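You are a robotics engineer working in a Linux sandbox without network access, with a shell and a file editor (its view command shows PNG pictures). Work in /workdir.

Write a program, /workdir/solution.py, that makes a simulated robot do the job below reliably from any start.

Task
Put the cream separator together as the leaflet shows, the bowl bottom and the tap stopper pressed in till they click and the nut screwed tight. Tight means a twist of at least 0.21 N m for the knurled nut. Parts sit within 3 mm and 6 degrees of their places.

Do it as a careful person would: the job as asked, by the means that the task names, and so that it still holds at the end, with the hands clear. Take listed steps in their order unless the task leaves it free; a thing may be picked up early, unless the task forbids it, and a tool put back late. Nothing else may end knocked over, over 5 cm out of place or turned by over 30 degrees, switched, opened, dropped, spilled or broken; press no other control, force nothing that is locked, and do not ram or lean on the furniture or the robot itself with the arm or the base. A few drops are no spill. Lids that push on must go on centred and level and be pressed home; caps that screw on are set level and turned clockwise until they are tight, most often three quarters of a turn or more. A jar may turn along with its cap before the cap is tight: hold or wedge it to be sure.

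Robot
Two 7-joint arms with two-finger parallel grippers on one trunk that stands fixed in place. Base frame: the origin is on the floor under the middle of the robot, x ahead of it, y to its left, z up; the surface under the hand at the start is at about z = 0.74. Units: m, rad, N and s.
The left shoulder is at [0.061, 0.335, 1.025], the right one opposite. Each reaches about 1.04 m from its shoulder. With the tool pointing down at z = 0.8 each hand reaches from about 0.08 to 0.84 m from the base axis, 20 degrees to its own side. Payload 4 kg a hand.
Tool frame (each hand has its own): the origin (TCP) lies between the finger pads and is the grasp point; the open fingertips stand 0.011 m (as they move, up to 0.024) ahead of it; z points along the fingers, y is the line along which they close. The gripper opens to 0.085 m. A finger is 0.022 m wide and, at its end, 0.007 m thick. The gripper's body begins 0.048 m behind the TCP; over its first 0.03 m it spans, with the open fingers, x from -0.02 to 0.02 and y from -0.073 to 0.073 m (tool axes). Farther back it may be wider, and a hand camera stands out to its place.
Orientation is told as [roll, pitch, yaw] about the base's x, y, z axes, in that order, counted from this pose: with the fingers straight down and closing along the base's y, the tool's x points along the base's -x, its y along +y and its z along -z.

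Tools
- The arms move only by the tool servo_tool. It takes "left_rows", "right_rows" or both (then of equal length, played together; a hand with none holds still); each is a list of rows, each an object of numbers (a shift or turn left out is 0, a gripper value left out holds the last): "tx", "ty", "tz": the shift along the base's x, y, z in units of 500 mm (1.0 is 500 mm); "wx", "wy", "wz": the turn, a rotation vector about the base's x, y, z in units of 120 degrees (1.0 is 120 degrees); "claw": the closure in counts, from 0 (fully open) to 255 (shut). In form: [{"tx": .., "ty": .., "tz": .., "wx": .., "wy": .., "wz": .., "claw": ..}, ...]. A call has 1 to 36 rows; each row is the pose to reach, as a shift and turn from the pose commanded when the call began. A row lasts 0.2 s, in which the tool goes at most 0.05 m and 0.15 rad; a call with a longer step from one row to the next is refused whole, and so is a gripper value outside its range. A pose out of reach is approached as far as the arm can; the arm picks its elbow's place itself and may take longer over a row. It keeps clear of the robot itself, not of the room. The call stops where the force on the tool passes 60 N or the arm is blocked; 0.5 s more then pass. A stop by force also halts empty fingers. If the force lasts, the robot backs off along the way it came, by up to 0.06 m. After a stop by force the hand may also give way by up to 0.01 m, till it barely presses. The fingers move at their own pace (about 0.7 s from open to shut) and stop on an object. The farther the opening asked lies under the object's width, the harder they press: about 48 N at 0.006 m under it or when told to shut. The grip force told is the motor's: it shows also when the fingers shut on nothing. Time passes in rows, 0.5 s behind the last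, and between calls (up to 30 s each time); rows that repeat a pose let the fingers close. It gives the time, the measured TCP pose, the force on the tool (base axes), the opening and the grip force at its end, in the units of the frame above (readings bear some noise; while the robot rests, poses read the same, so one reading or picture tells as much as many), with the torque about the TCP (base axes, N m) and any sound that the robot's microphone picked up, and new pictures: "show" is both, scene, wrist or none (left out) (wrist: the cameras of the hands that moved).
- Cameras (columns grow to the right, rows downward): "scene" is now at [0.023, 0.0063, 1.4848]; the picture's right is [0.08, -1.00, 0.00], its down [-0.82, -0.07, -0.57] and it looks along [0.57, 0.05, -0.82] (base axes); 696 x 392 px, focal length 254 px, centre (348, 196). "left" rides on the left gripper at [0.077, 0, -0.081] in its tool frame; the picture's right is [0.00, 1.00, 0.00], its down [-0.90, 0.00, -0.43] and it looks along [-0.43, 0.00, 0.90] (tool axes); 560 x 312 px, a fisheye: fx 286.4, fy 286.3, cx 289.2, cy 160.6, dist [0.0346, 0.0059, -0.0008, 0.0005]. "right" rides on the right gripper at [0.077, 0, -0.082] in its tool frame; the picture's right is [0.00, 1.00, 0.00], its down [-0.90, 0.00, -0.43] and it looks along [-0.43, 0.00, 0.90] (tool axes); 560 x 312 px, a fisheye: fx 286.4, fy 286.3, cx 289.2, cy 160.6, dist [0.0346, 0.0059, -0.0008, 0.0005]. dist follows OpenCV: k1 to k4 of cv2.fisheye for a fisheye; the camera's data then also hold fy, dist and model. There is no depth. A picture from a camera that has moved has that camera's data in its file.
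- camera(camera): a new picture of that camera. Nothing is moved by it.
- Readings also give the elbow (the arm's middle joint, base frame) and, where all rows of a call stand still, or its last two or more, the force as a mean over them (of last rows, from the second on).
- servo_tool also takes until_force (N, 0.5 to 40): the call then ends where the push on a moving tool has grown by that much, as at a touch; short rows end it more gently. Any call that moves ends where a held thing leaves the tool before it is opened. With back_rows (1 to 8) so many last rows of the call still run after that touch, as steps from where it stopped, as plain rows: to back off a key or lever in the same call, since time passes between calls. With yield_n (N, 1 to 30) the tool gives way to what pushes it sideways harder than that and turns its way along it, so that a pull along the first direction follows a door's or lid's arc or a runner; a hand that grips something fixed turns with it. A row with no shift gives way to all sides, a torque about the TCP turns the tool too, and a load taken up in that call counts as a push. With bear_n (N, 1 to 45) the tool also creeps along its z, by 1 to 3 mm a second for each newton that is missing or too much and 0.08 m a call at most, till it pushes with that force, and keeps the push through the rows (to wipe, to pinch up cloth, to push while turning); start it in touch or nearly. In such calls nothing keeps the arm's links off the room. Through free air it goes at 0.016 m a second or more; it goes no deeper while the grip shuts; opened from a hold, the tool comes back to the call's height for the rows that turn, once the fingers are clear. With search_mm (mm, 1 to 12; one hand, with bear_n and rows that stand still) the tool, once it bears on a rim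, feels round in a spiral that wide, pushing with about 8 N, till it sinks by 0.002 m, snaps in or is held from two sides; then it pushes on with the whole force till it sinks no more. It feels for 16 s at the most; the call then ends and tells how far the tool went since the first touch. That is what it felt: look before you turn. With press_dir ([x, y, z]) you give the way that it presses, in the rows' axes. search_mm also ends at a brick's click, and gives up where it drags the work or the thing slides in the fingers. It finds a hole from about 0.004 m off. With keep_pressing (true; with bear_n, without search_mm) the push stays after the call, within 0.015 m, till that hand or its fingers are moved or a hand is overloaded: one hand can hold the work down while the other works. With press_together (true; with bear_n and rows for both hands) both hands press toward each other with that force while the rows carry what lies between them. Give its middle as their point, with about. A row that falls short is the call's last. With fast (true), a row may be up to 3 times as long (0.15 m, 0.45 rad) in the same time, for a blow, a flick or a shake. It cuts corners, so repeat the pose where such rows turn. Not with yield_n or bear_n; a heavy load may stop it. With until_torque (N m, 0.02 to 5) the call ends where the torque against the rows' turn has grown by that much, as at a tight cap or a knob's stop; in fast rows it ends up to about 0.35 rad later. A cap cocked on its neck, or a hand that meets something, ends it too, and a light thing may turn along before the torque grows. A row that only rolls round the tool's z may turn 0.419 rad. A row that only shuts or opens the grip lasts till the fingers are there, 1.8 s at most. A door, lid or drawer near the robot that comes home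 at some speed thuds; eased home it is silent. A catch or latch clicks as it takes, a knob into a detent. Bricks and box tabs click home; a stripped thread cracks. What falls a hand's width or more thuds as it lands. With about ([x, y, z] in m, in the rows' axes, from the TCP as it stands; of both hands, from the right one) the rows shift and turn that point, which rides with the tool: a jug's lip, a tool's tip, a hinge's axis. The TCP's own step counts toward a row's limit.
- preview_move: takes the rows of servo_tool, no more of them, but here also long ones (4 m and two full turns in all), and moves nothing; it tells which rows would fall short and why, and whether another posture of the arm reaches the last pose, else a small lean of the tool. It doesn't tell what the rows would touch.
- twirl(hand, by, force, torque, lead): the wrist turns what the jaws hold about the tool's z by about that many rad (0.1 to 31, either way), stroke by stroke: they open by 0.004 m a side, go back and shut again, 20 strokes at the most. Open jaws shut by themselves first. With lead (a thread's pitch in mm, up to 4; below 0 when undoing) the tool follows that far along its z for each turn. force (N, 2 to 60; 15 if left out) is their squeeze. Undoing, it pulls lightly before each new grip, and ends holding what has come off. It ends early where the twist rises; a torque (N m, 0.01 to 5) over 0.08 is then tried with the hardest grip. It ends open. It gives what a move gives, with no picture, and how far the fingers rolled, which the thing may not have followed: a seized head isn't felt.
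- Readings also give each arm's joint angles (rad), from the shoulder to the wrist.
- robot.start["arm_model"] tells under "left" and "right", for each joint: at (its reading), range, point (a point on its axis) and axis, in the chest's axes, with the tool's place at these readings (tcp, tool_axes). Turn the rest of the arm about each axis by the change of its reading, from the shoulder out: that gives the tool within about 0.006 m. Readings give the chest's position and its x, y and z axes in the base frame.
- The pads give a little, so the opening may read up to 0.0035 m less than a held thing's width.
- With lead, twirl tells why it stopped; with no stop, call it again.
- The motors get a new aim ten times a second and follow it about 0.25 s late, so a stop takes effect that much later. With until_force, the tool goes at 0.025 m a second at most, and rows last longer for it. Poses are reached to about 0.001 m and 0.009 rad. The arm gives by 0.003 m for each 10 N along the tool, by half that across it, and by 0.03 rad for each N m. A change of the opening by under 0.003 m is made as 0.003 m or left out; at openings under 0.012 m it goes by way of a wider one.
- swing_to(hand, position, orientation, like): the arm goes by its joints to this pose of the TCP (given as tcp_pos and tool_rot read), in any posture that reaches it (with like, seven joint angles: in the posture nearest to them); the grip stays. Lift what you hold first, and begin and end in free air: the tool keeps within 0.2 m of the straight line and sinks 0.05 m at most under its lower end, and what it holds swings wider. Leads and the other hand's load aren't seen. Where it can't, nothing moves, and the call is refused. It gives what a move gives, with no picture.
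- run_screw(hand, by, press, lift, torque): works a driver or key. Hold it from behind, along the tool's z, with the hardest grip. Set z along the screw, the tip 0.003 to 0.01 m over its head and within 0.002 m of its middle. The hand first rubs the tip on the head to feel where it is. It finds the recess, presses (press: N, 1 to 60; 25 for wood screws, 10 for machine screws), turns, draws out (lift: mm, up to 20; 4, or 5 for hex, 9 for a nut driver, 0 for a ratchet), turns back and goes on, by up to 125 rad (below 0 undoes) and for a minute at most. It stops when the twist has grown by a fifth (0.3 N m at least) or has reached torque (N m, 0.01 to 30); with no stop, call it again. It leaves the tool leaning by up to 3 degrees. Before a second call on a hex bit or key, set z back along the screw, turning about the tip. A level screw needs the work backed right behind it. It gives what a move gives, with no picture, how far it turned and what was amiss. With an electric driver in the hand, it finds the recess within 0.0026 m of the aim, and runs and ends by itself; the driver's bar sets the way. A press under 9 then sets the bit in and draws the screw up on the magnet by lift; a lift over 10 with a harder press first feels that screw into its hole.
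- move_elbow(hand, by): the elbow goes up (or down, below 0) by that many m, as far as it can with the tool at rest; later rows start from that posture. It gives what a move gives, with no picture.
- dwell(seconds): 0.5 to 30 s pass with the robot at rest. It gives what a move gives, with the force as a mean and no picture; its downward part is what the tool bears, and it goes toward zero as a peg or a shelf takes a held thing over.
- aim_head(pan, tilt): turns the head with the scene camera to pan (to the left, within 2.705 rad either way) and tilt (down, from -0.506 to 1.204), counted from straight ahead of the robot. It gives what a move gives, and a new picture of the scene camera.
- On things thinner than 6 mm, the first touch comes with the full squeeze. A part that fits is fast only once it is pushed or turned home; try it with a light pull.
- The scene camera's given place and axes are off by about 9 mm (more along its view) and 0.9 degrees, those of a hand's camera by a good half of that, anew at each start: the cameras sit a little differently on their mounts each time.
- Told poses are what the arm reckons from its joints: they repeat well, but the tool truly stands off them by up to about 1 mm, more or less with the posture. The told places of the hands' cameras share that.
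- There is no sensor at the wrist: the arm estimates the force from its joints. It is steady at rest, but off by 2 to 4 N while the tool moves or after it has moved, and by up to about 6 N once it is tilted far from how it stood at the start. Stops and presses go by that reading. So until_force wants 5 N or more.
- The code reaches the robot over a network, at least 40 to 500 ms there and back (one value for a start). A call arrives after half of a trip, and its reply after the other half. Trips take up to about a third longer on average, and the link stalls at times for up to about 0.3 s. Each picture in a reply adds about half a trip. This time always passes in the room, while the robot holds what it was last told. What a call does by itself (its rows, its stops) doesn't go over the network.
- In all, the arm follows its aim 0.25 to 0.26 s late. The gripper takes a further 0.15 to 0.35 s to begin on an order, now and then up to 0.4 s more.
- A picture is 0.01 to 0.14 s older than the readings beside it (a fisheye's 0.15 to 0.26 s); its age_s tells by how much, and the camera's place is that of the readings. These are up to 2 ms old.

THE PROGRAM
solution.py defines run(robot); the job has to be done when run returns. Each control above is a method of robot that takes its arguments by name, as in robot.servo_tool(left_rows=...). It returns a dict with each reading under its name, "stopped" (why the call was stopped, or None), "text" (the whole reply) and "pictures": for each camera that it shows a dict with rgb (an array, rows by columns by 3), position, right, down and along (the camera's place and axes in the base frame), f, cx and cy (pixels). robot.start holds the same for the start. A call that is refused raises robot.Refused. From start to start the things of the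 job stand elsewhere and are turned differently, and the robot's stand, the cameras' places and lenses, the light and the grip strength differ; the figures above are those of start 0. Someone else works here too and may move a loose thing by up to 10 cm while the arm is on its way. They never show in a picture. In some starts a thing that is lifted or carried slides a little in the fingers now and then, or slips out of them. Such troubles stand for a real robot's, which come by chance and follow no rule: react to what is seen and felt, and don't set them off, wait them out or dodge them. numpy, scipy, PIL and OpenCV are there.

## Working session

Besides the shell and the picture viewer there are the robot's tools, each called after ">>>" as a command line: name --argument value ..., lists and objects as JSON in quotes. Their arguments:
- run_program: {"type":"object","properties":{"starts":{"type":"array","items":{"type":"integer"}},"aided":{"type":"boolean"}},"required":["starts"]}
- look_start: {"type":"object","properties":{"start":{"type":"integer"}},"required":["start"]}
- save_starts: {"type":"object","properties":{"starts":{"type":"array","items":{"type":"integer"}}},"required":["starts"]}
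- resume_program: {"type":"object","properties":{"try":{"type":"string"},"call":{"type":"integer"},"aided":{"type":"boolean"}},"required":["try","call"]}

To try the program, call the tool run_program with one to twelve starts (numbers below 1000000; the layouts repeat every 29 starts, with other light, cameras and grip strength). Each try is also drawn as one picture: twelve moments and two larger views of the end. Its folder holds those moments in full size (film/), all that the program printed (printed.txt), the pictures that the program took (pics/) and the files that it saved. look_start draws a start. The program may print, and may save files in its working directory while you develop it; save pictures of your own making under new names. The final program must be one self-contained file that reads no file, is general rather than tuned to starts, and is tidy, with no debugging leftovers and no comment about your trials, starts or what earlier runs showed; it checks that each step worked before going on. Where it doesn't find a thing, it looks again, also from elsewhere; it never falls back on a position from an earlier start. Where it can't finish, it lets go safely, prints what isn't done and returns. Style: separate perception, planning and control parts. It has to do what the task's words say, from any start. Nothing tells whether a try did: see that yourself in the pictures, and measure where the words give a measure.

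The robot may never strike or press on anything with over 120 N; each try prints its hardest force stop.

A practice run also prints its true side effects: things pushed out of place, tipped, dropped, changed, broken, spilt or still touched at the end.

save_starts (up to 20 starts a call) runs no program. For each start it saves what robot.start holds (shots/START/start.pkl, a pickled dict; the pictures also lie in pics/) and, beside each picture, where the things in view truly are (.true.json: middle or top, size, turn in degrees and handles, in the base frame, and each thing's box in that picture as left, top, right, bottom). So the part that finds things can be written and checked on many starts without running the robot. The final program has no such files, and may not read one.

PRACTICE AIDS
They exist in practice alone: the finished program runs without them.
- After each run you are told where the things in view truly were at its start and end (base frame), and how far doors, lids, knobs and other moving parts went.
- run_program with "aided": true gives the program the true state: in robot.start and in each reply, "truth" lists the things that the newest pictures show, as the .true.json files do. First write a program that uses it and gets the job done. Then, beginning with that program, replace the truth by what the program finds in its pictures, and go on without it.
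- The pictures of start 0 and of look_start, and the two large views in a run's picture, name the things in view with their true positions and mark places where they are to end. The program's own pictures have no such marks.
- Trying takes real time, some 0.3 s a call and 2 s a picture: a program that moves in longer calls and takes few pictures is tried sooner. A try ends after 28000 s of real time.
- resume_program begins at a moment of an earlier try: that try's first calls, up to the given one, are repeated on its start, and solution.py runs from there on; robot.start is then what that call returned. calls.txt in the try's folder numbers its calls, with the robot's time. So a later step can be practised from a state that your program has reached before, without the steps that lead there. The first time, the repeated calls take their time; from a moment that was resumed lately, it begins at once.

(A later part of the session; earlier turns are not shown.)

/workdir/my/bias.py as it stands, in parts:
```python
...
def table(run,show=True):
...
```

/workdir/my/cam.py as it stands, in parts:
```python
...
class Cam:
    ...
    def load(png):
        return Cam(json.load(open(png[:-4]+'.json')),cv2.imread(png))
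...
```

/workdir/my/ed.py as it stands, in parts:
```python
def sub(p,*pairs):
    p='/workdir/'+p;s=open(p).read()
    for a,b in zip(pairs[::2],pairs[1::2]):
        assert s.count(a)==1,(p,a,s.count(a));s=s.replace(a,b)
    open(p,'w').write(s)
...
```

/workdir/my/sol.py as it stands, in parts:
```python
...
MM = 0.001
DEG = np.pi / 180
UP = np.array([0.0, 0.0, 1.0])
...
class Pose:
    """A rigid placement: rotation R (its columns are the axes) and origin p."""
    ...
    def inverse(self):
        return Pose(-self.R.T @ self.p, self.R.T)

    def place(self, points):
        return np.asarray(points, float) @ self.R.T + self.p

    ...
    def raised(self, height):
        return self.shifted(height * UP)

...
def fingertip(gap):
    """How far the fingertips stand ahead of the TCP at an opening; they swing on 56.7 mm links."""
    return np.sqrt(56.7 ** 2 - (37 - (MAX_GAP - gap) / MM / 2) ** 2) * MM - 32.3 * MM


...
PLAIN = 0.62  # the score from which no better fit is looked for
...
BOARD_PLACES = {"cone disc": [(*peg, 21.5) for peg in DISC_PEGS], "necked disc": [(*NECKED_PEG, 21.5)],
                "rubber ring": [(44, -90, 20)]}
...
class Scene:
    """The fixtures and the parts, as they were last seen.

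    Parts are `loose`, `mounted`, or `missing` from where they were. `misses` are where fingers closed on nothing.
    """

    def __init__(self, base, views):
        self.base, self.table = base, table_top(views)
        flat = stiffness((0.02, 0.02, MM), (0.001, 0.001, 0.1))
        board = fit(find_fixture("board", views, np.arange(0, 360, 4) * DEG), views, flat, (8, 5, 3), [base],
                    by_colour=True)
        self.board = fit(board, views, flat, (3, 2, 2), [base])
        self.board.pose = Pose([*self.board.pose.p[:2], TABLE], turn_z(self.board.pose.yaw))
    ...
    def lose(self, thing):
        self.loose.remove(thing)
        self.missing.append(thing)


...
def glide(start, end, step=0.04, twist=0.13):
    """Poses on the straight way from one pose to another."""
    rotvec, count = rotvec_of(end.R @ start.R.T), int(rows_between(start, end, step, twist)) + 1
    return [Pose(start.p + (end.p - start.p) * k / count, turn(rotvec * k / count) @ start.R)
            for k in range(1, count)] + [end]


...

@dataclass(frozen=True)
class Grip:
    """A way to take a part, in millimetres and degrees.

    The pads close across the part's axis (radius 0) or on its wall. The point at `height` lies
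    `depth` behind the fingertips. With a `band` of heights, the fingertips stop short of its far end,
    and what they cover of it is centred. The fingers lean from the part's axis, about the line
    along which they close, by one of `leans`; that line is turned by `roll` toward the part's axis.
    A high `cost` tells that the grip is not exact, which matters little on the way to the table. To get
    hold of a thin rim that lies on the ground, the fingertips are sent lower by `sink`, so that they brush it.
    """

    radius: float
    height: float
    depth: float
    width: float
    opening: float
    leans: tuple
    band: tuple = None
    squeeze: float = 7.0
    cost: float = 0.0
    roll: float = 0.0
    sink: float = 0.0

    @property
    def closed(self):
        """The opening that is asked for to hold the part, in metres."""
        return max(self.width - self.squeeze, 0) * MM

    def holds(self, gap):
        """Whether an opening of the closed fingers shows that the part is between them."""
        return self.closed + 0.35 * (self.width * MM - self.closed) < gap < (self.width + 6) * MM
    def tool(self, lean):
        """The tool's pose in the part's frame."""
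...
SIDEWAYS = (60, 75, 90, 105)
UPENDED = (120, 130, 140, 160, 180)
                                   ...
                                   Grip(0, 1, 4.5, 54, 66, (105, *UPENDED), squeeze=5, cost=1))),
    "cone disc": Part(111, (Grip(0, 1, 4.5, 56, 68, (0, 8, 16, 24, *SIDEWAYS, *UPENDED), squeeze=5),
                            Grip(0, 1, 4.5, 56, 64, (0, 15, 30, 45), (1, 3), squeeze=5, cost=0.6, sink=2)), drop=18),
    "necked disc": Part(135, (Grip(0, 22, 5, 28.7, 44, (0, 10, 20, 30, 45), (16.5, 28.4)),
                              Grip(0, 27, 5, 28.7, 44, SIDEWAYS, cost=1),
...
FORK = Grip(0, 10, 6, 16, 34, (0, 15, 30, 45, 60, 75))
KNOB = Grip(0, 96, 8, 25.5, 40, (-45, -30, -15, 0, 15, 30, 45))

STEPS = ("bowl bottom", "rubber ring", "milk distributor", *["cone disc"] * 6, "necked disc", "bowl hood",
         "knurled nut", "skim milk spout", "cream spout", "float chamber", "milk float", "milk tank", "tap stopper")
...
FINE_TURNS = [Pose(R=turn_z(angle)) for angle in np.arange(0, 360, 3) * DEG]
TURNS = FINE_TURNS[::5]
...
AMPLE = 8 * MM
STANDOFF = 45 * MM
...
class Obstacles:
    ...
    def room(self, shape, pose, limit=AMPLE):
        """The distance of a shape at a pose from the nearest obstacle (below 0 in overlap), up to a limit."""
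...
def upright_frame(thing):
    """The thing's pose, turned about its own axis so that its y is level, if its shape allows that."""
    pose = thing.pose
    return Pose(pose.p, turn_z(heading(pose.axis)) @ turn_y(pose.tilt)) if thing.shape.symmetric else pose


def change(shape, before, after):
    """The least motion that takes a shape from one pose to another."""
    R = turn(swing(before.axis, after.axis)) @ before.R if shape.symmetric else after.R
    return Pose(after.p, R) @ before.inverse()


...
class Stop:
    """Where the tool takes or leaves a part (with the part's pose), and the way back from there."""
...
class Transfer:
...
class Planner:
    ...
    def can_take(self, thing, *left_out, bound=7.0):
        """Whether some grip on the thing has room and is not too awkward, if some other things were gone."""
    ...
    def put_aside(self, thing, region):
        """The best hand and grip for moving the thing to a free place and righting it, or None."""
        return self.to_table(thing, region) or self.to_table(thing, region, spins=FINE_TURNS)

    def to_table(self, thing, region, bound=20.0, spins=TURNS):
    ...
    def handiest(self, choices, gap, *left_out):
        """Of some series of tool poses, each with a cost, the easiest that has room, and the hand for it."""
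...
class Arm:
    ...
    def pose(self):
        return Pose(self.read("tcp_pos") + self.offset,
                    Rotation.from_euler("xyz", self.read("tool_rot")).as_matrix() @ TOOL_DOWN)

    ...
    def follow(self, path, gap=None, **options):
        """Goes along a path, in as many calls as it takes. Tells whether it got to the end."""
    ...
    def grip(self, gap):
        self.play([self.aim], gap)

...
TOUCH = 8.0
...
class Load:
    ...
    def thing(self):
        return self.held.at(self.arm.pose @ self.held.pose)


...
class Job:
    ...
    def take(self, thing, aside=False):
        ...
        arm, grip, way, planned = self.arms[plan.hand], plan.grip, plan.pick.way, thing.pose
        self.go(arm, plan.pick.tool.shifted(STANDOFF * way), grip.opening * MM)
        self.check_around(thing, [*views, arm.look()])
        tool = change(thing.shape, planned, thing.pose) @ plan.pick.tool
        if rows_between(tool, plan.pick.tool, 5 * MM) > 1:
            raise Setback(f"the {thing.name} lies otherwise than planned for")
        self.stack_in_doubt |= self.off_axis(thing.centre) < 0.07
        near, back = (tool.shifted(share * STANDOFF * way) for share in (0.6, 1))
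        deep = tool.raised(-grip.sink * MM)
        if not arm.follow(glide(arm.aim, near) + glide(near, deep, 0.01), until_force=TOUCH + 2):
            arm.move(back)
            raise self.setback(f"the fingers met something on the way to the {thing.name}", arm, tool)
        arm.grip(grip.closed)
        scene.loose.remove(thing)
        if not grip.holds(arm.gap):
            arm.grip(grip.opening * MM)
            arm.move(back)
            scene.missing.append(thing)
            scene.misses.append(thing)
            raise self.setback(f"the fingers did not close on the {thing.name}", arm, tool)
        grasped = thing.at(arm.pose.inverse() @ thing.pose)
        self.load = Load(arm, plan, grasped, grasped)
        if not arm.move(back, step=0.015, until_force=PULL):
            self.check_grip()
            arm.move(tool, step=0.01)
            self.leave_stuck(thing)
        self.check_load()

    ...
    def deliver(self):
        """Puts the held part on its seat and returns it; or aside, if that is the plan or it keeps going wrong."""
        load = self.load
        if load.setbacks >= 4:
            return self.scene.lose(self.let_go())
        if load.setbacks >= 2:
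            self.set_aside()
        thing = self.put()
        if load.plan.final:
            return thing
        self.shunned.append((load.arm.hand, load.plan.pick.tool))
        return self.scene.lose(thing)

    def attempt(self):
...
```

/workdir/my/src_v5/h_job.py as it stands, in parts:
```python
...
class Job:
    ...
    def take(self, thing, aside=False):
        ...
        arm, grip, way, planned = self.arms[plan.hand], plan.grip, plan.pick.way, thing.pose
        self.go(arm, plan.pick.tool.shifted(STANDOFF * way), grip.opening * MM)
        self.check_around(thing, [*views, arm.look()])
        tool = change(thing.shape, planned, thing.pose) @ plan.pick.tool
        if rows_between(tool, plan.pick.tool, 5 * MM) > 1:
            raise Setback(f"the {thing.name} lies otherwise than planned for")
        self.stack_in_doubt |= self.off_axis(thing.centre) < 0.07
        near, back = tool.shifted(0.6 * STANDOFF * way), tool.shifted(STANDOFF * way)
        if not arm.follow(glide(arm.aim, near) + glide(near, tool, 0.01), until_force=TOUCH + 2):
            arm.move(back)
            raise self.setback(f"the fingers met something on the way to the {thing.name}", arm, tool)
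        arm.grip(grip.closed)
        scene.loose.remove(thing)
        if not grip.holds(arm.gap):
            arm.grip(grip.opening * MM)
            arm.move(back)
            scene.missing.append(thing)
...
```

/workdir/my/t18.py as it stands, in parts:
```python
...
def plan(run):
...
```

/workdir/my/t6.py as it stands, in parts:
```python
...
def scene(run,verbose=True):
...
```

View /workdir/my/a.png

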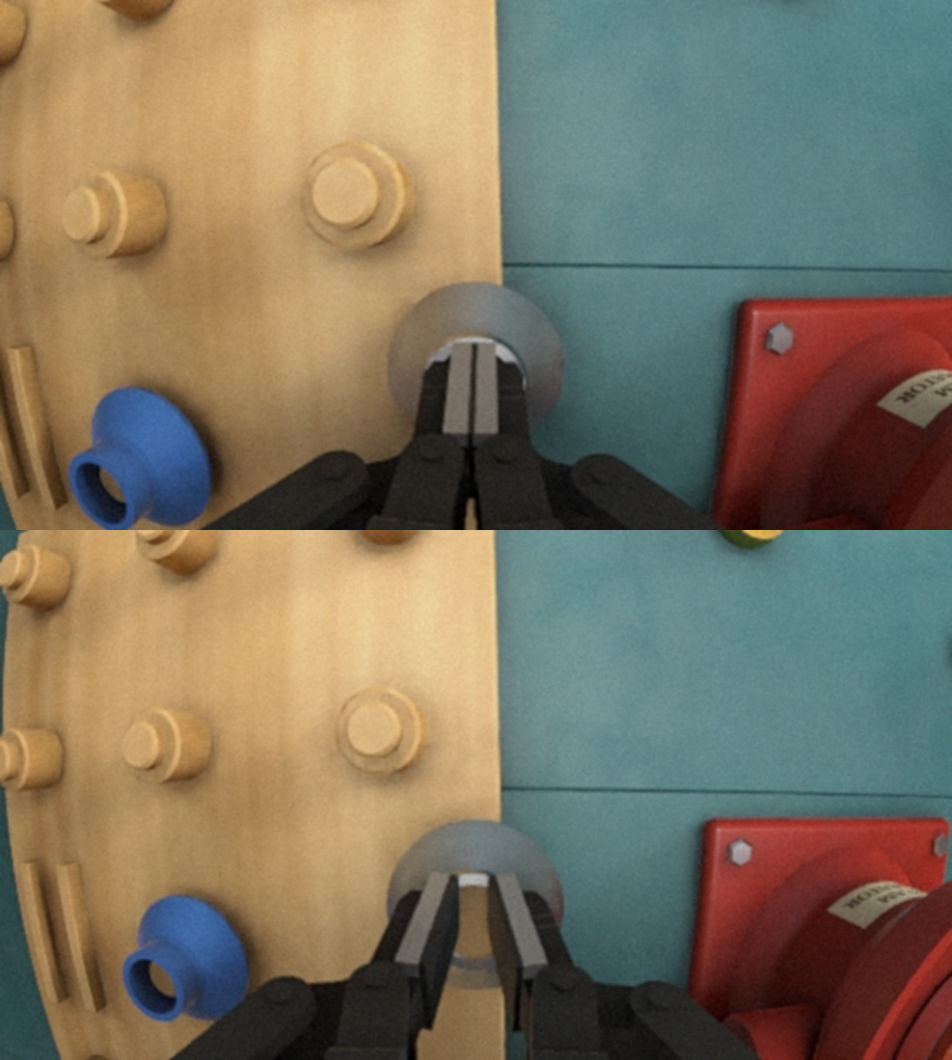

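```bash
cd /workdir; cat my/ed.py; cat build.sh; cat my/devrun.py; grep -n "Ledges" -A40 src/d_search.py | sed -n 1,90p
```

```text
def sub(p,*pairs):
    p='/workdir/'+p;s=open(p).read()
    for a,b in zip(pairs[::2],pairs[1::2]):
        assert s.count(a)==1,(p,a,s.count(a));s=s.replace(a,b)
    open(p,'w').write(s)
def between(p,a,b,new):
    p='/workdir/'+p;s=open(p).read();i=s.index(a);j=s.index(b,i) if b else len(s)
    open(p,'w').write(s[:i]+new+s[j:])
#!/bin/sh
cd /workdir; cat src/*.py > my/sol.py; grep -v '^ *print(f"  ' my/sol.py > my/final.py
import sys,pickle,time,glob,os,traceback,re;sys.path.insert(0,'/workdir/my')
import sol;from sol import *
if __name__!="devrun" or "dv" not in sys.modules: np.set_printoptions(precision=1,suppress=True,linewidth=170)
class Tap:
    def __init__(s,robot,start,n0=0):
        s.robot=robot;s.start=start;s.Refused=robot.Refused;s.n=n0;s.log=open('log.txt','w',buffering=1);s.t0=time.time();s.last=start
    def __getattr__(s,tool):
        def f(**k):
            s.n+=1
            try: r=getattr(s.robot,tool)(**k)
            except s.robot.Refused as e:
                s.log.write(f'{s.n} {tool} REFUSED {e}\n');raise
            s.last={**s.last,**r}
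            h=k.get('hand') or k.get('camera') or ('left' if 'left_rows' in k else 'right')
            o={a:(len(b) if a.endswith('rows') else b) for a,b in k.items() if a not in('hand','camera','position','orientation','like')}
            extra=[l for l in r["text"].split("\n") if l and not re.match(r"(time|left_|right_|chest|head pan|\w+ joints allow|stopped in)",l)]
            if h in HANDS and tool!='camera': s.log.write(f"{s.n} t{r['time']:.0f} w{time.time()-s.t0:.0f} {tool} {h} {o} p{np.array(r[h+'_tcp_pos'])*1000} F{np.array(r[h+'_force'])} g{r[h+'_finger_gap']*1000:.1f} {'STOP '+str(r["stopped"])[:90] if r['stopped'] else ''} {' '.join(extra)[:500] if tool!='camera' else ''}\n")
            return r
        return f
FITS=[]
def pk(t): return (t.name,t.pose.p,t.pose.R,t.score)
def unpk(d): return Thing(d[0],SHAPES[d[0]],Pose(d[1],d[2]),d[3])
def install(tap):
    look=Arm.look
    def look2(a):
        v=look(a);p=tap.last['pictures'][a.hand]
        v.info=dict(n=tap.n,hand=a.hand,pic={k:p[k] for k in p if k!='rgb'},tool=(v.tool.p,v.tool.R),gap=v.gap,truth=tap.last.get('truth'),q=a.read('joint angles'))
        FITS.append(('view',v.info));return v
    Arm.look=look2
    fh=sol.fit_held
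    def fh2(held,view,*a,**k):
        r,sl=fh(held,view,*a,**k);FITS.append(('held',[view.info['n']],pk(Thing(r.name,r.shape,view.tool@r.pose,r.score)),pk(held),[pk(t) for t in a[0]]))
        d=offset_of(r.pose,held.pose,held.pose.local(np.zeros(3)));tap.log.write(f'   held {r.name} s{r.score:.2f} d{d[:3]*1000} r{d[3:]/DEG} {"SLID" if sl else ""}\n');return r,sl
    fs=sol.fit_seated
    def fs2(thing,views,*a):
        r=fs(thing,views,*a);FITS.append(('seat',[v.info['n'] for v in views],pk(r),pk(thing),[pk(t) for t in a[0]]));return r
    sol.fit_seated=fs2
    sol.fit_held=fh2
    cf=Scene.confirm
    def cf2(s,thing,views,latest):
        b=thing.pose;cf(s,thing,views,latest);FITS.append(('rest',[v.info['n'] for v in views],pk(thing)))
        tap.log.write(f'   rest {thing.name} {thing in s.loose} s{thing.score:.2f} p{thing.pose.p*1000} d{(thing.pose.p-b.p)*1000} t{thing.pose.tilt/DEG:.1f}\n')
    Scene.confirm=cf2
    se=Scene.search
    def se2(s,name,views,ground,region,tilts):
        t0=time.process_time();r=se(s,name,views,ground,region,tilts)
        FITS.append(('search',[v.info['n'] for v in views],pk(r) if r else None,[pk(t) for t in s.things],name,ground.__name__,np.packbits(region)))
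        tap.log.write(f'   search {name} {ground.__name__} {time.process_time()-t0:.0f}s '+(f's{r.score:.2f} c{r.centre*1000} t{r.pose.tilt/DEG:.0f}' if r else 'None')+'\n');return r
    Scene.search=se2
    bo=Scene.bears_out
    def bo2(s,thing,views):
        r=bo(s,thing,views);FITS.append(('found',[v.info['n'] for v in views],pk(thing),[pk(t) for t in s.things]))
        tap.log.write(f'   found {thing.name} {r} s{thing.score:.2f} c{thing.centre*1000} t{thing.pose.tilt/DEG:.0f}\n');return r
    Scene.bears_out=bo2
    def nt2(s,thing,*a,nt=None,**k):
        t0=time.process_time();t=nt(s,thing,*a,**k);FITS.append(('plan',[tap.n],pk(thing),[pk(t) for t in s.things]))
        if not t: tap.log.write(f'   noplan {thing.name} {time.process_time()-t0:.0f}s\n')
        if t:
            l=(t.pick.part.inverse()@t.pick.tool);tap.log.write(f"   plan {thing.name} {t.hand} final{t.final} c{t.cost:.1f} lean{np.sign(l.R[2,0])*angle_between(-l.axis,UP)/DEG:.0f} tilt{angle_between(-t.pick.tool.axis,UP)/DEG:.0f}/{angle_between(-t.place.tool.axis,UP)/DEG:.0f} drop{t.place.drop*1000:.0f} h{t.grip.height} {time.process_time()-t0:.0f}s\n")
        return t
    for nm in ('next_transfer','put_aside'): setattr(Planner,nm,(lambda f:lambda s,*a:nt2(s,*a,nt=f))(getattr(Planner,nm)))
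    iw=Job.in_the_way
    def iw2(s,thing):
        t0=time.process_time();r=iw(s,thing)
        if r or time.process_time()-t0>5: tap.log.write(f'## ASIDE {r and r.name} {time.process_time()-t0:.0f}s\n')
        return r
    Job.in_the_way=iw2
    def pr(*a,**k):
        if not any(w in str(a[0]) for w in('rests','seen at','pressed','started','twirled','base s')): print(*a,**k)
        tap.log.write('## '+' '.join(map(str,a))+'\n')
    sol.print=pr
def save(job,tap,step):
    sc=job.scene
    st=dict(step=step,n=tap.n,time=tap.last['time'],readings={k:v for k,v in job.rig.readings.items()},mounts={h:(a.mount.p,a.mount.R) for h,a in job.arms.items()},aims={h:(a.aim.p,a.aim.R) for h,a in job.arms.items()},
      offsets={h:a.offset for h,a in job.arms.items()},table=sc.table,fix=[pk(t) for t in(sc.base,sc.board,sc.leaflet)],loose=[pk(t) for t in sc.loose],mounted=[pk(t) for t in sc.mounted],active=job.active and job.active.hand,surveys=job.surveys,shunned=[(h,p.p,p.R) for h,p in job.shunned],missing=[pk(t) for t in sc.missing])
    st['readings']['pictures']={h:{k:v for k,v in p.items() if k!='rgb'} for h,p in tap.start['pictures'].items()}
    pickle.dump(st,open(f'state{step:02d}.pkl','wb'));tap.log.write(f'== step {step} after call {tap.n}\n')
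    pickle.dump((FITS,st['mounts']),open('fits.pkl','wb'))
def load_scene(st):
    sc=Scene.__new__(Scene);sc.table=st['table'];sc.base,sc.board,sc.leaflet=map(unpk,st['fix']);sc.loose=list(map(unpk,st['loose']));sc.mounted=list(map(unpk,st['mounted']));sc.missing=list(map(unpk,st.get('missing',[])));sc.misses=[];return sc
def begin(robot):
    st=None
    if robot.start['time']>0:
        src=open('/workdir/my/resume.txt').read().split()[0]
        S=[pickle.load(open(f,'rb')) for f in sorted(glob.glob(f'/workdir/runs/{src}/state*.pkl'))]
        W=open('/workdir/my/resume.txt').read().split(None,2)
        if len(W)>1: S=[s for s in S if s['step']==int(W[1])]
        st=min(S,key=lambda s:np.abs(np.r_[s['readings']['left_tcp_pos'],s['readings']['right_tcp_pos']]-np.r_[robot.start['left_tcp_pos'],robot.start['right_tcp_pos']]).sum()+1e-5*abs(s['time']-robot.start['time']))
    tap=Tap(robot,st['readings'] if st else robot.start,st['n'] if st else 0);install(tap);job=Job(tap)
    if st:
        for h,a in job.arms.items(): a.mount=Pose(*st['mounts'][h]);a.aim=Pose(*st['aims'][h])
        job.scene=load_scene(st);job.seats=seats_on(job.scene.base.pose)
        for h,a in job.arms.items():
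            if 'offsets' in st: a.offset=st['offsets'][h]
            else: a.offset=np.r_[job.scene.base.pose.p[:2]-st['spindle'][h],0];a.aim=a.aim.shifted(a.offset)
        job.active=job.arms.get(st['active']);job.surveys=st['surveys'];job.shunned=[(h,Pose(p,R)) for h,p,R in st['shunned']]
        if len(W)>1:
            job.rig.readings.update({k:v for k,v in robot.start.items() if k!='pictures'});tap.last={**tap.last,'time':robot.start['time']}
            for a in job.arms.values(): a.aim=a.pose
            job.active=max(job.arms.values(),key=lambda a:np.linalg.norm(a.pose.p-a.parking.p));exec(W[2])
    else: job.take_stock()
    return job,tap,st['step'] if st else 0
def run(robot,last=99):
    job,tap,k=begin(robot);last=getattr(job,'last',last)
    try:
        while (k:=len(job.scene.mounted))<min(last,len(STEPS)):
            save(job,tap,k)
            try: job.step()
            except Impasse as e: print('FAILED',STEPS[k],e);break
        save(job,tap,k if k==min(last,len(STEPS)) else 99);job.finish();save(job,tap,k if k==min(last,len(STEPS)) else 99)
    except Exception: traceback.print_exc(file=sys.stdout,limit=-4);save(job,tap,99)
195:class Ledges:
196-    """Where a part may lie on, in or half under the known things."""
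197-
198-    def __init__(self, views, known, region):
199-        self.views = [without_edges(view, known) for view in views]
200-        top, taken = np.full(GRID.shape[:2], TABLE), np.zeros(GRID.shape[:2], np.uint8)
201-        for thing in known:
202-            if thing.name != "leaflet":
203-                points = thing.pose.place(thing.shape.dense)
204-                np.maximum.at(top, cell_of(points), points[:, 2])
205-                taken[cell_of(points)] |= thing.name != "board"
206-        cells = np.argwhere(region & (cv2.dilate(taken, None, iterations=3) > 0))
207-        self.cells, self.top = cells[cells.sum(1) % 2 == 0], np.pad(top, MARGIN, constant_values=TABLE)
208-
209-    def places(self, shape, R):
210-        footprint, depth = underside(shape, R)
211-        some = slice(None, None, len(footprint) // 400 + 1)
212-        spots = self.cells[:, None] + footprint[some] + MARGIN
213-        resting = (self.top[spots[..., 0], spots[..., 1]] + depth[some]).max(1)
214-        seeds, low = GRID[tuple(self.cells.T)], TABLE + 10 * MM + depth.max()
215-        beneath = (resting > low + 0.03) & (shape.radius < 0.04)
216-        return np.vstack([np.c_[seeds, resting], np.c_[seeds, np.full(len(seeds), low)][beneath]])
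217-
218-
219-def pipe_score(thing, views, others):
220-    return judge(Thing(thing.name, thing.shape.pipe, thing.pose), views, [*others, thing]).score
221-
222-
223-def with_pipe(thing, views, others):
224-    """The thing, turned about its own axis to where the views show its pipe."""
225-    poses = [thing.pose @ Pose(R=turn_z(angle)) for angle in np.arange(0, 360, 6) * DEG]
226-    poses.sort(key=lambda pose: -colour_support(Thing(thing.name, thing.shape.pipe, pose), views, others))
227-    fits = [fit(thing.at(pose), views, stiffness(3 * MM, 0.06), others=others) for pose in poses[:6]]
228-    return max(fits, key=lambda found: pipe_score(found, views, others))
229-
230-
231-def search(name, views, known, ground, tilts, is_new):
232-    """The best candidate for a loose part, tried in the given tilts at the places that the ground allows."""
233-    shape, hits, found, tried = SHAPES[name].body, [], [], []
234-    for R in orientations(shape, tilts):
235-        places = ground.places(shape, R)
```

```bash
cd /workdir; python3 - <<'E'
import sys;sys.path.insert(0,'my')
from ed import *
sub('src/f_planning.py',
'''    A high `cost` tells that the grip is not exact, which matters little on the way to the table. To get
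    hold of a thin rim that lies on the ground, the fingertips are sent lower by `sink`, so that they brush it.
''','''    A high `cost` tells that the grip is not exact, which matters little on the way to the table.
''',
'''    roll: float = 0.0
    sink: float = 0.0
''','''    roll: float = 0.0
''',
'''@dataclass(frozen=True)
class Part:''','''class Spread(Grip):
    """A way to take a part by a hole: a corner of the shut fingertips goes in, and they open against its edge."""

    closed = 20 * MM

    def holds(self, gap):
        """The fingertips give way, so the opening tells nothing."""
        return True


@dataclass(frozen=True)
class Part:''',
'''    "cone disc": Part(111, (Grip(0, 1, 4.5, 56, 68, (0, 8, 16, 24, *SIDEWAYS, *UPENDED), squeeze=5),
                            Grip(0, 1, 4.5, 56, 64, (0, 15, 30, 45), (1, 3), squeeze=5, cost=0.6, sink=2)), drop=18),
''','''    "cone disc": Part(111, (Grip(0, 1, 4.5, 56, 68, (0, 8, 16, 24, *SIDEWAYS, *UPENDED), squeeze=5),), drop=18),
''',
'''KNOB = Grip(0, 96, 8, 25.5, 40, (-45, -30, -15, 0, 15, 30, 45))
''','''KNOB = Grip(0, 96, 8, 25.5, 40, (-45, -30, -15, 0, 15, 30, 45))
DISC_HOLE = Spread(0, 12, 5, 0, 0, (-40, -30, -22, 22, 30, 40), (12.7, 16.7))
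''',
'''        return self.to_table(thing, region) or self.to_table(thing, region, spins=FINE_TURNS)
''','''        return self.to_peg(thing) or self.to_table(thing, region) or self.to_table(thing, region, spins=FINE_TURNS)

    def to_peg(self, thing):
        """Hangs a cone disc up again by its hole. The pads get no hold on a rim that lies on the ground."""
        if thing.name != "cone disc" or thing.pose.tilt > 40 * DEG or self.can_take(thing):
            return None
        board = next(other for other in self.things if other.name == "board")
        start, obstacles, drop, choices = upright_frame(thing), self.obstacles(thing, board), 4 * MM, []
        pegs = [Pose(board.pose.place(np.multiply(place, MM))) for place in BOARD_PLACES[thing.name]]
        for peg in [peg for peg in pegs if obstacles.room(thing.shape, peg) >= AMPLE]:
            for spin, lean in itertools.product(TURNS[::2], DISC_HOLE.leans):
                first = start @ spin @ DISC_HOLE.tool(lean)
                last = change(thing.shape, start, peg) @ first
                way = [first, first.raised(STANDOFF), last.raised(STANDOFF), last.raised(drop)]
                choices.append((10 * np.linalg.norm(peg.p - start.p), way))
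        hand, way = self.handiest(choices, DISC_HOLE.closed, thing)
        if not hand:
            return None
        first, last = way[0], way[-1].raised(-drop)
        return Transfer(hand, DISC_HOLE, Stop(first, start, UP, 0),
                        Stop(last, last @ first.inverse() @ start, UP, 0, drop), 0, final=False)
''')
sub('src/h_job.py',
'''        deep = tool.raised(-grip.sink * MM)
        if not arm.follow(glide(arm.aim, near) + glide(near, deep, 0.01), until_force=TOUCH + 2):''',
'''        if not arm.follow(glide(arm.aim, near) + glide(near, tool, 0.01), until_force=TOUCH + 2):''',
'''            scene.misses.append(thing)
''','''            scene.misses += [thing] * (thing.score < PLAIN)
''',
'''        self.shunned.append((load.arm.hand, load.plan.pick.tool))
        return self.scene.lose(thing)
''','''        if load.plan.grip is not DISC_HOLE or load.setbacks:
            self.shunned.append((load.arm.hand, load.plan.pick.tool))
            self.scene.lose(thing)
        return None
''')
sub('src/d_tracking.py','''`misses` are where fingers closed on nothing.
''','''`misses` are faint finds that the fingers
    did not bear out.
''')
E
./build.sh; awk 'length>120' my/final.py; cat my/t32.py; cat my/t18.py; python3 -c "
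import sys;sys.path.insert(0,'my')
from sol import *
print(DISC_HOLE.closed, DISC_HOLE.opening)
for l in DISC_HOLE.leans:
    t=DISC_HOLE.tool(l);print(l,t.place([(-11*MM,0,fingertip(0)),(11*MM,0,fingertip(0))]).round(4)*1000)"
```

```text
# every part in every resting attitude on table and board: is there a way to its seat?
from t18 import *
ATT={'bowl bottom':(0,111),'rubber ring':(0,),'milk distributor':(0,110,180),'cone disc':(0,180),'necked disc':(0,117,180),'bowl hood':(0,90,132,180),'knurled nut':(0,90,180),
'skim milk spout':(0,90,180),'cream spout':(0,90,180),'float chamber':(0,90,180),'milk float':(0,150),'milk tank':(0,180),'tap stopper':(87,180)}
def one(a):
    run,nm=a;out=nm
    for tilt in ATT[nm]:
      for ground,yaw in(('table',40),('table',200),('board',100)):
        sc=scene_of(run);j=job_of(sc);k=len(STEPS)-1-STEPS[::-1].index(nm);sc.mounted=j.seats[:k]
        sc.loose=[t for t in sc.loose if t.name not in STEPS[:k+1]];sc.board.pose=Pose([*sc.board.pose.p[:2],TABLE],turn_z(sc.board.pose.yaw))
        th=Thing(nm,SHAPES[nm],resting_pose(SHAPES[nm],turn_z(yaw*DEG)@turn_y(tilt*DEG)))
        if ground=='table': xy=j.planner.free_places(th.at(th.pose.shifted(np.array([.6,.2*(1 if yaw<100 else -1),0]))),sc.table)[0];th.pose=th.pose.shifted(np.r_[xy,0])
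        else: th.pose=th.pose.shifted(sc.board.pose.place(np.array([.09,.075,.01]))-(0,0,TABLE))
        sc.loose=[t for t in sc.loose if not clashes(th,[t],-0.01) ] if ground=='board' else sc.loose
        sc.loose.append(th);o='';t0=time.process_time()
        for n in range(4):
            tr=j.planner.next_transfer(th,j.seat.pose,sc.table)
            if not tr:o+=' NONE';break
            o+=' '+desc(tr)
            if tr.final:break
            p=tr.place.part;t=p.tilt/DEG;o+=f' ->{t:.0f}'
            t=min(ATT[nm],key=lambda a:abs(a-t)) if t>56 or nm=='tap stopper' else 0
            th.pose=resting_pose(th.shape,turn(swing(p.axis,turn_z(heading(p.axis))@turn_y(t*DEG)@UP))@p.R).shifted(np.r_[th.at(p).centre[:2],0])
        out+=f'\n   {tilt} {ground}:{o} [{time.process_time()-t0:.0f}s]'
    print(out,flush=True)
if __name__=='__main__':
    import multiprocessing as mp
    cv2.setNumThreads(1)
    with mp.Pool(2) as p:p.map(one,[(sys.argv[1],n) for n in (sys.argv[2:] or ATT)],1)
# offline planning of whole job from saved scenes (surveys or runs), incl. look-ahead
from t11 import *
import devrun
class A: pass
def job_of(sc):
    j=Job.__new__(Job);K=kin();j.arms={h:A() for h in K}
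    for h in K: j.arms[h].kinematics=K[h]
    j.scene=sc;j.seats=seats_on(sc.base.pose);j.shunned=[];j.reachable=[];return j
def scene_of(run):
    f=f'/workdir/runs/{run}/state00.pkl'
    return devrun.load_scene(pickle.load(open(f,'rb'))) if os.path.exists(f) else getscene(run)
import os
def plan(run):
    sc=scene_of(run);j=job_of(sc);out=run;T0=time.process_time()
    for st in j.seats:
        nm=st.name;o=''
        if not [t for t in sc.loose if t.name==nm]: out+=f' | {nm} MISSING';sc.mounted.append(st);continue
        t0=time.process_time();odd=False
        for k in range(5):
            th=j.next_part();oth=j.in_the_way(th);P=j.planner
            tr=P.put_aside(oth,sc.table) if oth else P.next_transfer(th,st.pose,sc.table)
            if oth: o+=f' ASIDE {oth.name}';th=oth
            if not tr: o+=' NONE';break
            o+=' '+desc(tr)+(' rim' if nm=='milk tank' and tr.grip.radius else '')+(' face' if tr.grip.roll else '');odd|=tr.cost>3.5 or nm in('milk tank',NUT) and ' l0 ' not in desc(tr)
            side=1 if tr.hand=='left' else -1
            if P.route(tr.hand,Pose((0.47,0.5*side,TABLE+0.4),tool_axes(0,15*DEG)),tr.pick.tool.shifted(tr.pick.way*STANDOFF),tr.grip.opening*MM) is None: o+=' NOWAYIN'
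            held=th.at(tr.pick.tool.inverse()@tr.pick.part);sc.loose.remove(th);P=j.planner
            hov=max(P.hover(tr.hand,th,tr.place.part,tr.place.tool),tr.place.drop+0.012)
            if P.route(tr.hand,tr.pick.tool.shifted(tr.pick.way*STANDOFF),tr.place.tool.raised(hov),tr.grip.width*MM,held) is None: o+=' NOROUTE'
            th.pose=tr.place.part
            if not tr.final and th.name!='tap stopper' and th.pose.tilt<60*DEG: th.pose=Pose([*th.pose.p[:2],TABLE],turn_z(th.pose.yaw))
            if not tr.final and th.name=='tap stopper': c=th.centre;th.pose=resting_pose(th.shape,turn_z(heading(th.pose.axis))@turn_y(87*DEG)).shifted(np.r_[c[:2],0])
            sc.loose.append(th)
            if tr.final:break
        sc.loose.remove(th);sc.mounted.append(st);dt=time.process_time()-t0
        if dt>10: o+=f' {dt:.0f}s'
        if odd or re.search(r'[A-Z*]|rim|\ds',o): out+=f' | {nm.split()[-1][:4]}'+o
    st=sc.mounted[-1];P=j.planner;h,w=P.shift_by_knob(st,np.array([.003,0,0]));out+=f' KNOB {h} {w and round(angle_between(-w[1].axis,UP)/DEG)}'
    print(out,f'[{time.process_time()-T0:.0f}s]',flush=True)
import re
if __name__=='__main__':
    import multiprocessing as mp
    cv2.setNumThreads(1)
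    with mp.Pool(2) as p:p.map(plan,sys.argv[1:],1)
0.02 0
-40 [[16.3  0.  26.8]
 [-0.5  0.  12.7]]
-30 [[17.4  0.  23.7]
 [-1.6  0.  12.7]]
-22 [[17.6  0.  20.9]
 [-2.8  0.  12.7]]
22 [[  2.8   0.   12.7]
 [-17.6   0.   20.9]]
30 [[  1.6   0.   12.7]
 [-17.4   0.   23.7]]
40 [[  0.5   0.   12.7]
 [-16.3   0.   26.8]]
```

```bash
cd /workdir; echo "033_start2055 99 sc=job.scene;sc.board.pose=Pose([*sc.board.pose.p[:2],TABLE],turn_z(sc.board.pose.yaw));job.shunned=[];job.last=9" > my/resume.txt
```

```text
(no output)
```

>>> resume_program --try "033_start2055" --call 331 --aided true

```text
start 2055: the program ran to its end; ended at 674 s after 48 calls; force stops 0; side effects: none; picture: runs/037_start2055/film.png
truly, at the start (base frame, m): rubber ring middle [0.618, -0.275, 0.762], turned -88.0 degrees; milk distributor middle [0.713, -0.062, 0.775], turned -171.0 degrees; cone disc middle [0.436, -0.101, 0.77], turned -88.0 degrees; cone disc middle [0.439, -0.191, 0.77], turned -88.0 degrees; cone disc middle [0.442, -0.281, 0.77], turned -88.0 degrees; cone disc middle [0.524, -0.098, 0.77], turned -88.0 degrees; cone disc middle [0.527, -0.188, 0.77], turned -88.0 degrees; cone disc middle [0.53, -0.278, 0.77], turned -88.0 degrees; necked disc middle [0.615, -0.185, 0.776], turned -88.0 degrees; bowl hood middle [0.703, -0.183, 0.781], turned -88.0 degrees; skim milk spout middle [0.806, 0.242, 0.774], turned -149.0 degrees; cream spout middle [0.486, 0.28, 0.758], turned 26.0 degrees; float chamber middle [0.528, 0.473, 0.76], turned -24.0 degrees; milk tank middle [0.718, 0.468, 0.786], turned -83.0 degrees; milk float middle [0.786, 0.065, 0.752], turned 129.0 degrees; bowl bottom middle [0.477, -0.405, 0.762], turned -149.0 degrees
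truly, at the end (base frame, m): rubber ring middle [0.625, 0.1, 0.845], turned -11.0 degrees; milk distributor middle [0.624, 0.1, 0.871], turned -158.0 degrees; cone disc middle [0.624, 0.1, 0.863], turned -62.0 degrees; cone disc middle [0.625, 0.099, 0.871], turned 1.0 degrees; cone disc middle [0.625, 0.1, 0.879], turned 59.0 degrees; cone disc middle [0.624, 0.1, 0.859], turned -65.0 degrees; cone disc middle [0.624, 0.099, 0.867], turned -61.0 degrees; cone disc middle [0.625, 0.1, 0.875], turned -38.0 degrees; necked disc middle [0.615, -0.185, 0.776], turned -88.0 degrees; bowl hood middle [0.703, -0.183, 0.781], turned -88.0 degrees; skim milk spout middle [0.806, 0.242, 0.774], turned -149.0 degrees; cream spout middle [0.486, 0.28, 0.758], turned 26.0 degrees; float chamber middle [0.528, 0.473, 0.76], turned -24.0 degrees; milk tank middle [0.718, 0.468, 0.786], turned -83.0 degrees; milk float middle [0.786, 0.065, 0.752], turned 129.0 degrees; bowl bottom middle [0.625, 0.1, 0.877], turned -75.0 degrees
Not mounted: necked disc, bowl hood, knurled nut, skim milk spout, cream spout, float chamber, milk float, milk tank, tap stopper.
```

```bash
cd /workdir; cut -c1-200 runs/037_start2055/log.txt; export OMP_NUM_THREADS=1 OPENBLAS_NUM_THREADS=1; cd my; timeout 500 python3 t32.py 033_start2055 "cone disc" "necked disc"
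```

```text
== step 8 after call 399
## ASIDE None 10s
400 t596 w17 servo_tool right {'right_rows': 10} p[586.5 -58.9 910.7] F[-0.2  0.1  0.3] g85.3  
401 t597 w17 servo_tool right {'right_rows': 2} p[586.6 -59.6 910.3] F[-0.8  0.2  0.5] g85.3  
   rest cone disc True s0.73 p[577.6 -64.8 750. ] d[ 0.4  0.4 -0. ] t0.0
   plan cone disc right finalFalse c0.0 lean-22 tilt22/22 drop4 h12 2s
   plan cone disc right finalFalse c0.0 lean-22 tilt22/22 drop4 h12 6s
403 t605 w29 servo_tool right {'right_rows': 4} p[583.2 -62.5 872.5] F[ 0.7 -0.4  3.3] g0.0  
404 t607 w30 servo_tool right {'right_rows': 4, 'until_force': 16.0} p[578.7 -65.9 833.9] F[-2.5 -1.2  2.4] g0.0  
405 t608 w31 servo_tool right {'right_rows': 2} p[578.7 -65.6 834.2] F[-2.6 -1.2  2.3] g0.0  
   rest cone disc True s0.71 p[577.5 -64.8 750. ] d[-0.2 -0.   0. ] t0.0
407 t611 w34 servo_tool right {'right_rows': 4, 'until_force': 10.0} p[577.9 -65.7 788.7] F[-0.8 -0.1  1.8] g0.0  
408 t612 w35 servo_tool right {'right_rows': 1} p[577.9 -65.6 789.4] F[-0.7 -0.4  2.1] g21.6  
409 t614 w38 servo_tool right {'right_rows': 4, 'until_force': 18.0} p[578.2 -65.6 834.4] F[ 0.8 -2.3  1.2] g21.6  
410 t615 w38 servo_tool right {'right_rows': 2} p[578.3 -65.6 834.4] F[ 0.9 -2.2  1. ] g21.6  
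   held cone disc s0.56 d[-0.1  0.1 -0.1] r[-0.3 -0.2  0. ] 
412 t618 w41 servo_tool right {'right_rows': 4} p[524.7 -97.3 820.2] F[-0.7 -0.1  1.1] g21.6  
413 t618 w42 servo_tool right {'right_rows': 2} p[524.9 -97.3 820.8] F[-0.7 -0.1  1. ] g21.6  
   held cone disc s0.48 d[-0.   0.1 -0.1] r[-0.3  0.1  0. ] 
415 t620 w44 servo_tool right {'right_rows': 1} p[524.9 -97.3 820.7] F[-0.7 -0.1  1. ] g21.6  
416 t621 w46 servo_tool right {'right_rows': 3, 'until_force': 8.0} p[524.9 -97.3 806.3] F[-0.7 -0.7  4.8] g21.6  
##   cone disc: rests 5.5 mm over its place
417 t622 w48 servo_tool right {'right_rows': 1} p[524.9 -97.3 806.4] F[-0.4 -0.3  2.5] g21.6  
418 t623 w52 servo_tool right {'right_rows': 1} p[525.3 -97.4 807.3] F[-0.5 -1.1  3.5] g0.0  
419 t625 w54 servo_tool right {'right_rows': 4} p[525.1 -97.  851.3] F[-0.7  0.2  1.6] g0.0  
420 t627 w56 servo_tool right {'right_rows': 8} p[533.9 -90.4 921.6] F[ 0.5 -0.1  1.7] g85.3  
421 t628 w56 servo_tool right {'right_rows': 2} p[534.1 -90.5 921.8] F[ 0.5 -0.2  1.7] g85.3  
   rest cone disc True s0.75 p[523.7 -97.5 761.5] d[-1.2 -1.   0. ] t0.0
   plan cone disc left finalTrue c0.5 lean0 tilt0/0 drop2 h1 0s
423 t632 w59 servo_tool right {'right_rows': 12} p[ 469.2 -499.2 1140.2] F[ 0.4 -1.   1.5] g85.3  
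424 t634 w60 swing_to right {} p[ 469.5 -500.2 1140.3] F[-0.3  0.5  1. ] g85.3  
425 t638 w63 servo_tool left {'left_rows': 14} p[514.3   7.8 879.3] F[-0.7 -0.3 -0.7] g68.5  
426 t644 w66 servo_tool left {'left_rows': 3, 'until_force': 16.0} p[523.9 -96.7 823.2] F[-0.9 -0.2  0.7] g68.5  
427 t646 w67 servo_tool left {'left_rows': 2} p[523.8 -97.8 822.3] F[-1.5  0.2  1.2] g68.5  
   rest cone disc True s0.77 p[523.6 -97.5 761.5] d[-0.1 -0.   0. ] t0.0
429 t648 w69 servo_tool left {'left_rows': 4, 'until_force': 10.0} p[523.7 -97.5 777.2] F[-1.   2.3  1.8] g68.5  
430 t650 w70 servo_tool left {'left_rows': 1} p[523.8 -97.6 777.3] F[-1.1  2.4  1.9] g54.8  
431 t652 w72 servo_tool left {'left_rows': 3, 'until_force': 18.0} p[523.7 -97.5 823. ] F[-1.   1.1  0.9] g54.8  
432 t653 w73 servo_tool left {'left_rows': 2} p[523.7 -97.3 822.6] F[-1.1  1.   0.9] g54.8  
   held cone disc s0.46 d[0.1 0.1 0. ] r[-0.2 -0.2  0.1] 
434 t658 w79 servo_tool left {'left_rows': 18} p[625.2 100.7 930.1] F[-1.2 -0.1  0.2] g54.8  
435 t659 w80 servo_tool left {'left_rows': 2} p[625.1 100.5 930.6] F[-1.2 -0.1  0.2] g54.8  
   held cone disc s0.50 d[ 0.   0.1 -0. ] r[-0.5  0.1  0. ] 
437 t661 w82 servo_tool left {'left_rows': 1} p[625.4 100.4 930.6] F[-1.8  0.3 -0.3] g54.8  
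438 t663 w85 servo_tool left {'left_rows': 8, 'until_force': 8.0} p[625.1 100.9 888.5] F[-0.4  0.8  3.5] g54.4  
##   cone disc: rests 1.7 mm over its place
439 t664 w93 servo_tool left {'left_rows': 1} p[625.  100.9 888.5] F[-0.6  0.9  3.2] g54.4  
440 t665 w100 servo_tool left {'left_rows': 1} p[625.  100.9 888.5] F[-0.5  1.1  2.6] g68.9  
441 t667 w100 servo_tool left {'left_rows': 3} p[624.6 100.6 933.6] F[-0.9  1.2  0.4] g68.9  
442 t668 w101 servo_tool left {'left_rows': 2} p[624.5 100.9 933.1] F[-1.   1.3  0.4] g68.9  
444 t670 w103 servo_tool left {'left_rows': 5} p[555.7 100.6 968.2] F[0.4 0.2 0.5] g85.3  
445 t670 w103 servo_tool left {'left_rows': 2} p[556.2 100.3 967.9] F[ 1.  -0.1  0.2] g85.3  
##   cone disc: seen at [-0.4  0.4 -0.3] tilt 0.6 yaw 0.0 score 0.71
== step 9 after call 446
447 t674 w107 servo_tool left {'left_rows': 12} p[ 469.6  500.8 1140.5] F[ 0.8 -1.2  1. ] g85.3  
## Not mounted: necked disc, bowl hood, knurled nut, skim milk spout, cream spout, float chamber, milk float, milk tank, tap stopper.
== step 9 after call 447
necked disc
   0 table: l c0.2 l0 t0 [0s]
   0 table: r c0.7 l10 t10 [0s]
   0 board: r c0.7 l10 t10 [0s]
   117 table: l* c4.4 l90 t27 ->45 l c0.2 l0 t0 [0s]
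   117 table: r* c3.6 l75 t42 d4 ->15 r c0.7 l10 t10 [0s]
   117 board: r* c4.3 l90 t31 ->30 r c0.7 l10 t10 [2s]
   180 table: l* c8.0 l130 t50 d12 ->55 l c0.2 l0 t0 [1s]
   180 table: r* c8.9 l130 t50 d32 ->55 r c0.7 l10 t10 [0s]
   180 board: r* c9.1 l130 t50 d32 ->55 r c0.7 l10 t10 [1s]
cone disc
   0 table: l* c0.0 l22 t22 d4 ->0 r* c0.0 l22 t22 d4 ->0 r* c0.0 l22 t22 d4 ->0 r* c0.0 l22 t22 d4 ->0 [16s]
   0 table: r* c0.0 l22 t22 d4 ->0 r* c0.0 l22 t22 d4 ->0 r* c0.0 l22 t22 d4 ->0 r* c0.0 l22 t22 d4 ->0 [11s]
   0 board: r* c0.0 l22 t22 d4 ->0 r* c0.0 l22 t22 d4 ->0 r* c0.0 l22 t22 d4 ->0 r* c0.0 l22 t22 d4 ->0 [16s]
   180 table: l* c9.7 l120 t60 d34 ->55 l* c0.0 l22 t22 d4 ->0 r* c0.0 l22 t22 d4 ->0 r* c0.0 l22 t22 d4 ->0 [17s]
   180 table: r* c8.4 l120 t60 d34 ->55 r* c0.0 l22 t22 d4 ->0 r* c0.0 l22 t22 d4 ->0 r* c0.0 l22 t22 d4 ->0 [11s]
   180 board: r* c9.2 l120 t60 d34 ->55 r* c0.0 l22 t22 d4 ->0 r* c0.0 l22 t22 d4 ->0 r* c0.0 l22 t22 d4 ->0 [19s]
```

```bash
cd /workdir/my; export OMP_NUM_THREADS=1 OPENBLAS_NUM_THREADS=1; rm resume.txt; touch resume.txt; R=$(cd ../runs; ls -d 027_* 029_* 033_* | while read d; do [ -f $d/state00.pkl ] && echo $d; done); echo $R | wc -w; timeout 570 python3 t18.py $R > t18.log 2>&1; cat t18.log | cut -c1-400
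```

```text
32
027_start10 KNOB right 0 [19s]
027_start11 | bott r c4.0 l82 t39 | nut l* c1.4 l12 t12 l c1.6 l0 t0 10s KNOB left 15 [28s]
027_start25 | bowl bottom MISSING KNOB left 15 [17s]
027_start26 | tank l c0.8 l12 t12 | stop r* c2.3 l90 t2 r c3.1 l66 t26 KNOB left 15 [19s]
027_start27 | stop r* c2.6 l90 t4 r c2.9 l66 t21 KNOB left 0 [20s]
027_start28 | nut l c6.0 l2 t1 KNOB left 15 [27s]
027_start6 | bott r c3.5 l66 t47 | nut r* c2.6 l36 t36 r c1.6 l0 t0 | tank l c0.3 l6 t6 | stop r* c2.7 l90 t3 l c3.2 l66 t26 KNOB right 15 [25s]
029_start2031 | bott r c3.8 l90 t25 | tank l c0.9 l12 t12 | stop r* c2.7 l120 t25 r c3.1 l66 t26 KNOB right 15 [16s]
027_start9 | bott r* c5.8 l105 t13 l c0.3 l0 t0 KNOB left 15 [24s]
029_start2034 | tank l c0.2 l6 t6 | stop r* c2.0 l105 t11 l c2.7 l58 t29 KNOB left 15 [17s]
029_start2032 | bott r* c7.0 l105 t13 d19 r c0.7 l0 t0 KNOB left 0 [25s]
029_start2037 | nut r c6.4 l2 t1 KNOB right 15 [21s]
029_start2043 | tank l c0.7 l12 t12 | stop r* c2.9 l90 t3 r c3.2 l66 t26 KNOB right 0 [18s]
029_start2042 | nut l c6.1 l2 t2 21s | tank l c0.3 l12 t12 | stop r* c1.9 l120 t34 r c2.7 l58 t29 KNOB left 15 [36s]
029_start2044 | bott ASIDE milk float l* c2.3 l20 t20 l c3.6 l90 t26 | spou l* c1.0 l24 t24 l c1.7 l12 t12 | tank l c2.2 l24 t24 KNOB left 15 [19s]
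029_start2046 | tank l c0.2 l6 t6 | stop r c4.7 l66 t25 KNOB left 0 [21s]
029_start2045 | bott l* c7.1 l90 t24 face l c0.3 l0 t0 27s | nut l* c1.2 l24 t24 l c1.6 l0 t0 | tank l c0.2 l6 t6 KNOB left 15 [39s]
029_start2047 | tank l c0.3 l6 t6 KNOB right 15 [16s]
029_start2048 | tank l c0.3 l12 t12 KNOB left 15 [15s]
029_start2049 | bott ASIDE tap stopper r* c2.9 l90 t4 r c3.2 l66 t47 12s | tank l c0.2 l6 t6 KNOB left 15 [28s]
033_start2050 | stop l* c3.8 l110 t23 l c4.1 l66 t26 15s KNOB left 15 [37s]
033_start2052 | stop r* c2.2 l105 t10 r c1.9 l58 t29 KNOB left 0 [18s]
033_start2051 | bott ASIDE milk float r* c1.9 l0 t0 r* c7.3 l105 t4 d35 r c0.3 l0 t0 17s | nut r* c1.9 l24 t24 l c2.5 l0 t0 | tank l c0.7 l12 t12 | stop r* c1.8 l90 t15 r c2.2 l66 t21 KNOB right 15 [33s]
033_start2054 | bott r c4.2 l90 t24 | spou l* c1.1 l24 t24 l c0.9 l12 t12 | tank l* c3.0 l36 t36 rim l c0.2 l6 t6 KNOB left 15 [19s]
033_start2055 KNOB left 15 [19s]
033_start2053 | nut NONE 10s | tank l c0.3 l12 t12 | stop r* c7.2 l76 t17 l c1.9 l58 t29 KNOB left 15 [52s]
033_start2059 KNOB right 15 [15s]
033_start2064 | bott l c3.6 l90 t26 KNOB right 0 [21s]
033_start2062 | bott r c6.3 l82 t33 | nut r c9.5 l3 t3 24s | tank l c0.3 l12 t12 KNOB left 30 [38s]
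033_start2067 KNOB left 0 [19s]
033_start2068 | bott r* c5.8 l105 t13 l c0.3 l0 t0 KNOB left 15 [23s]
033_start2071 | nut l c6.7 l1 t2 20s | tank l c0.3 l12 t12 | stop r* c1.7 l105 t24 r c2.7 l58 t29 KNOB left 15 [35s]
```

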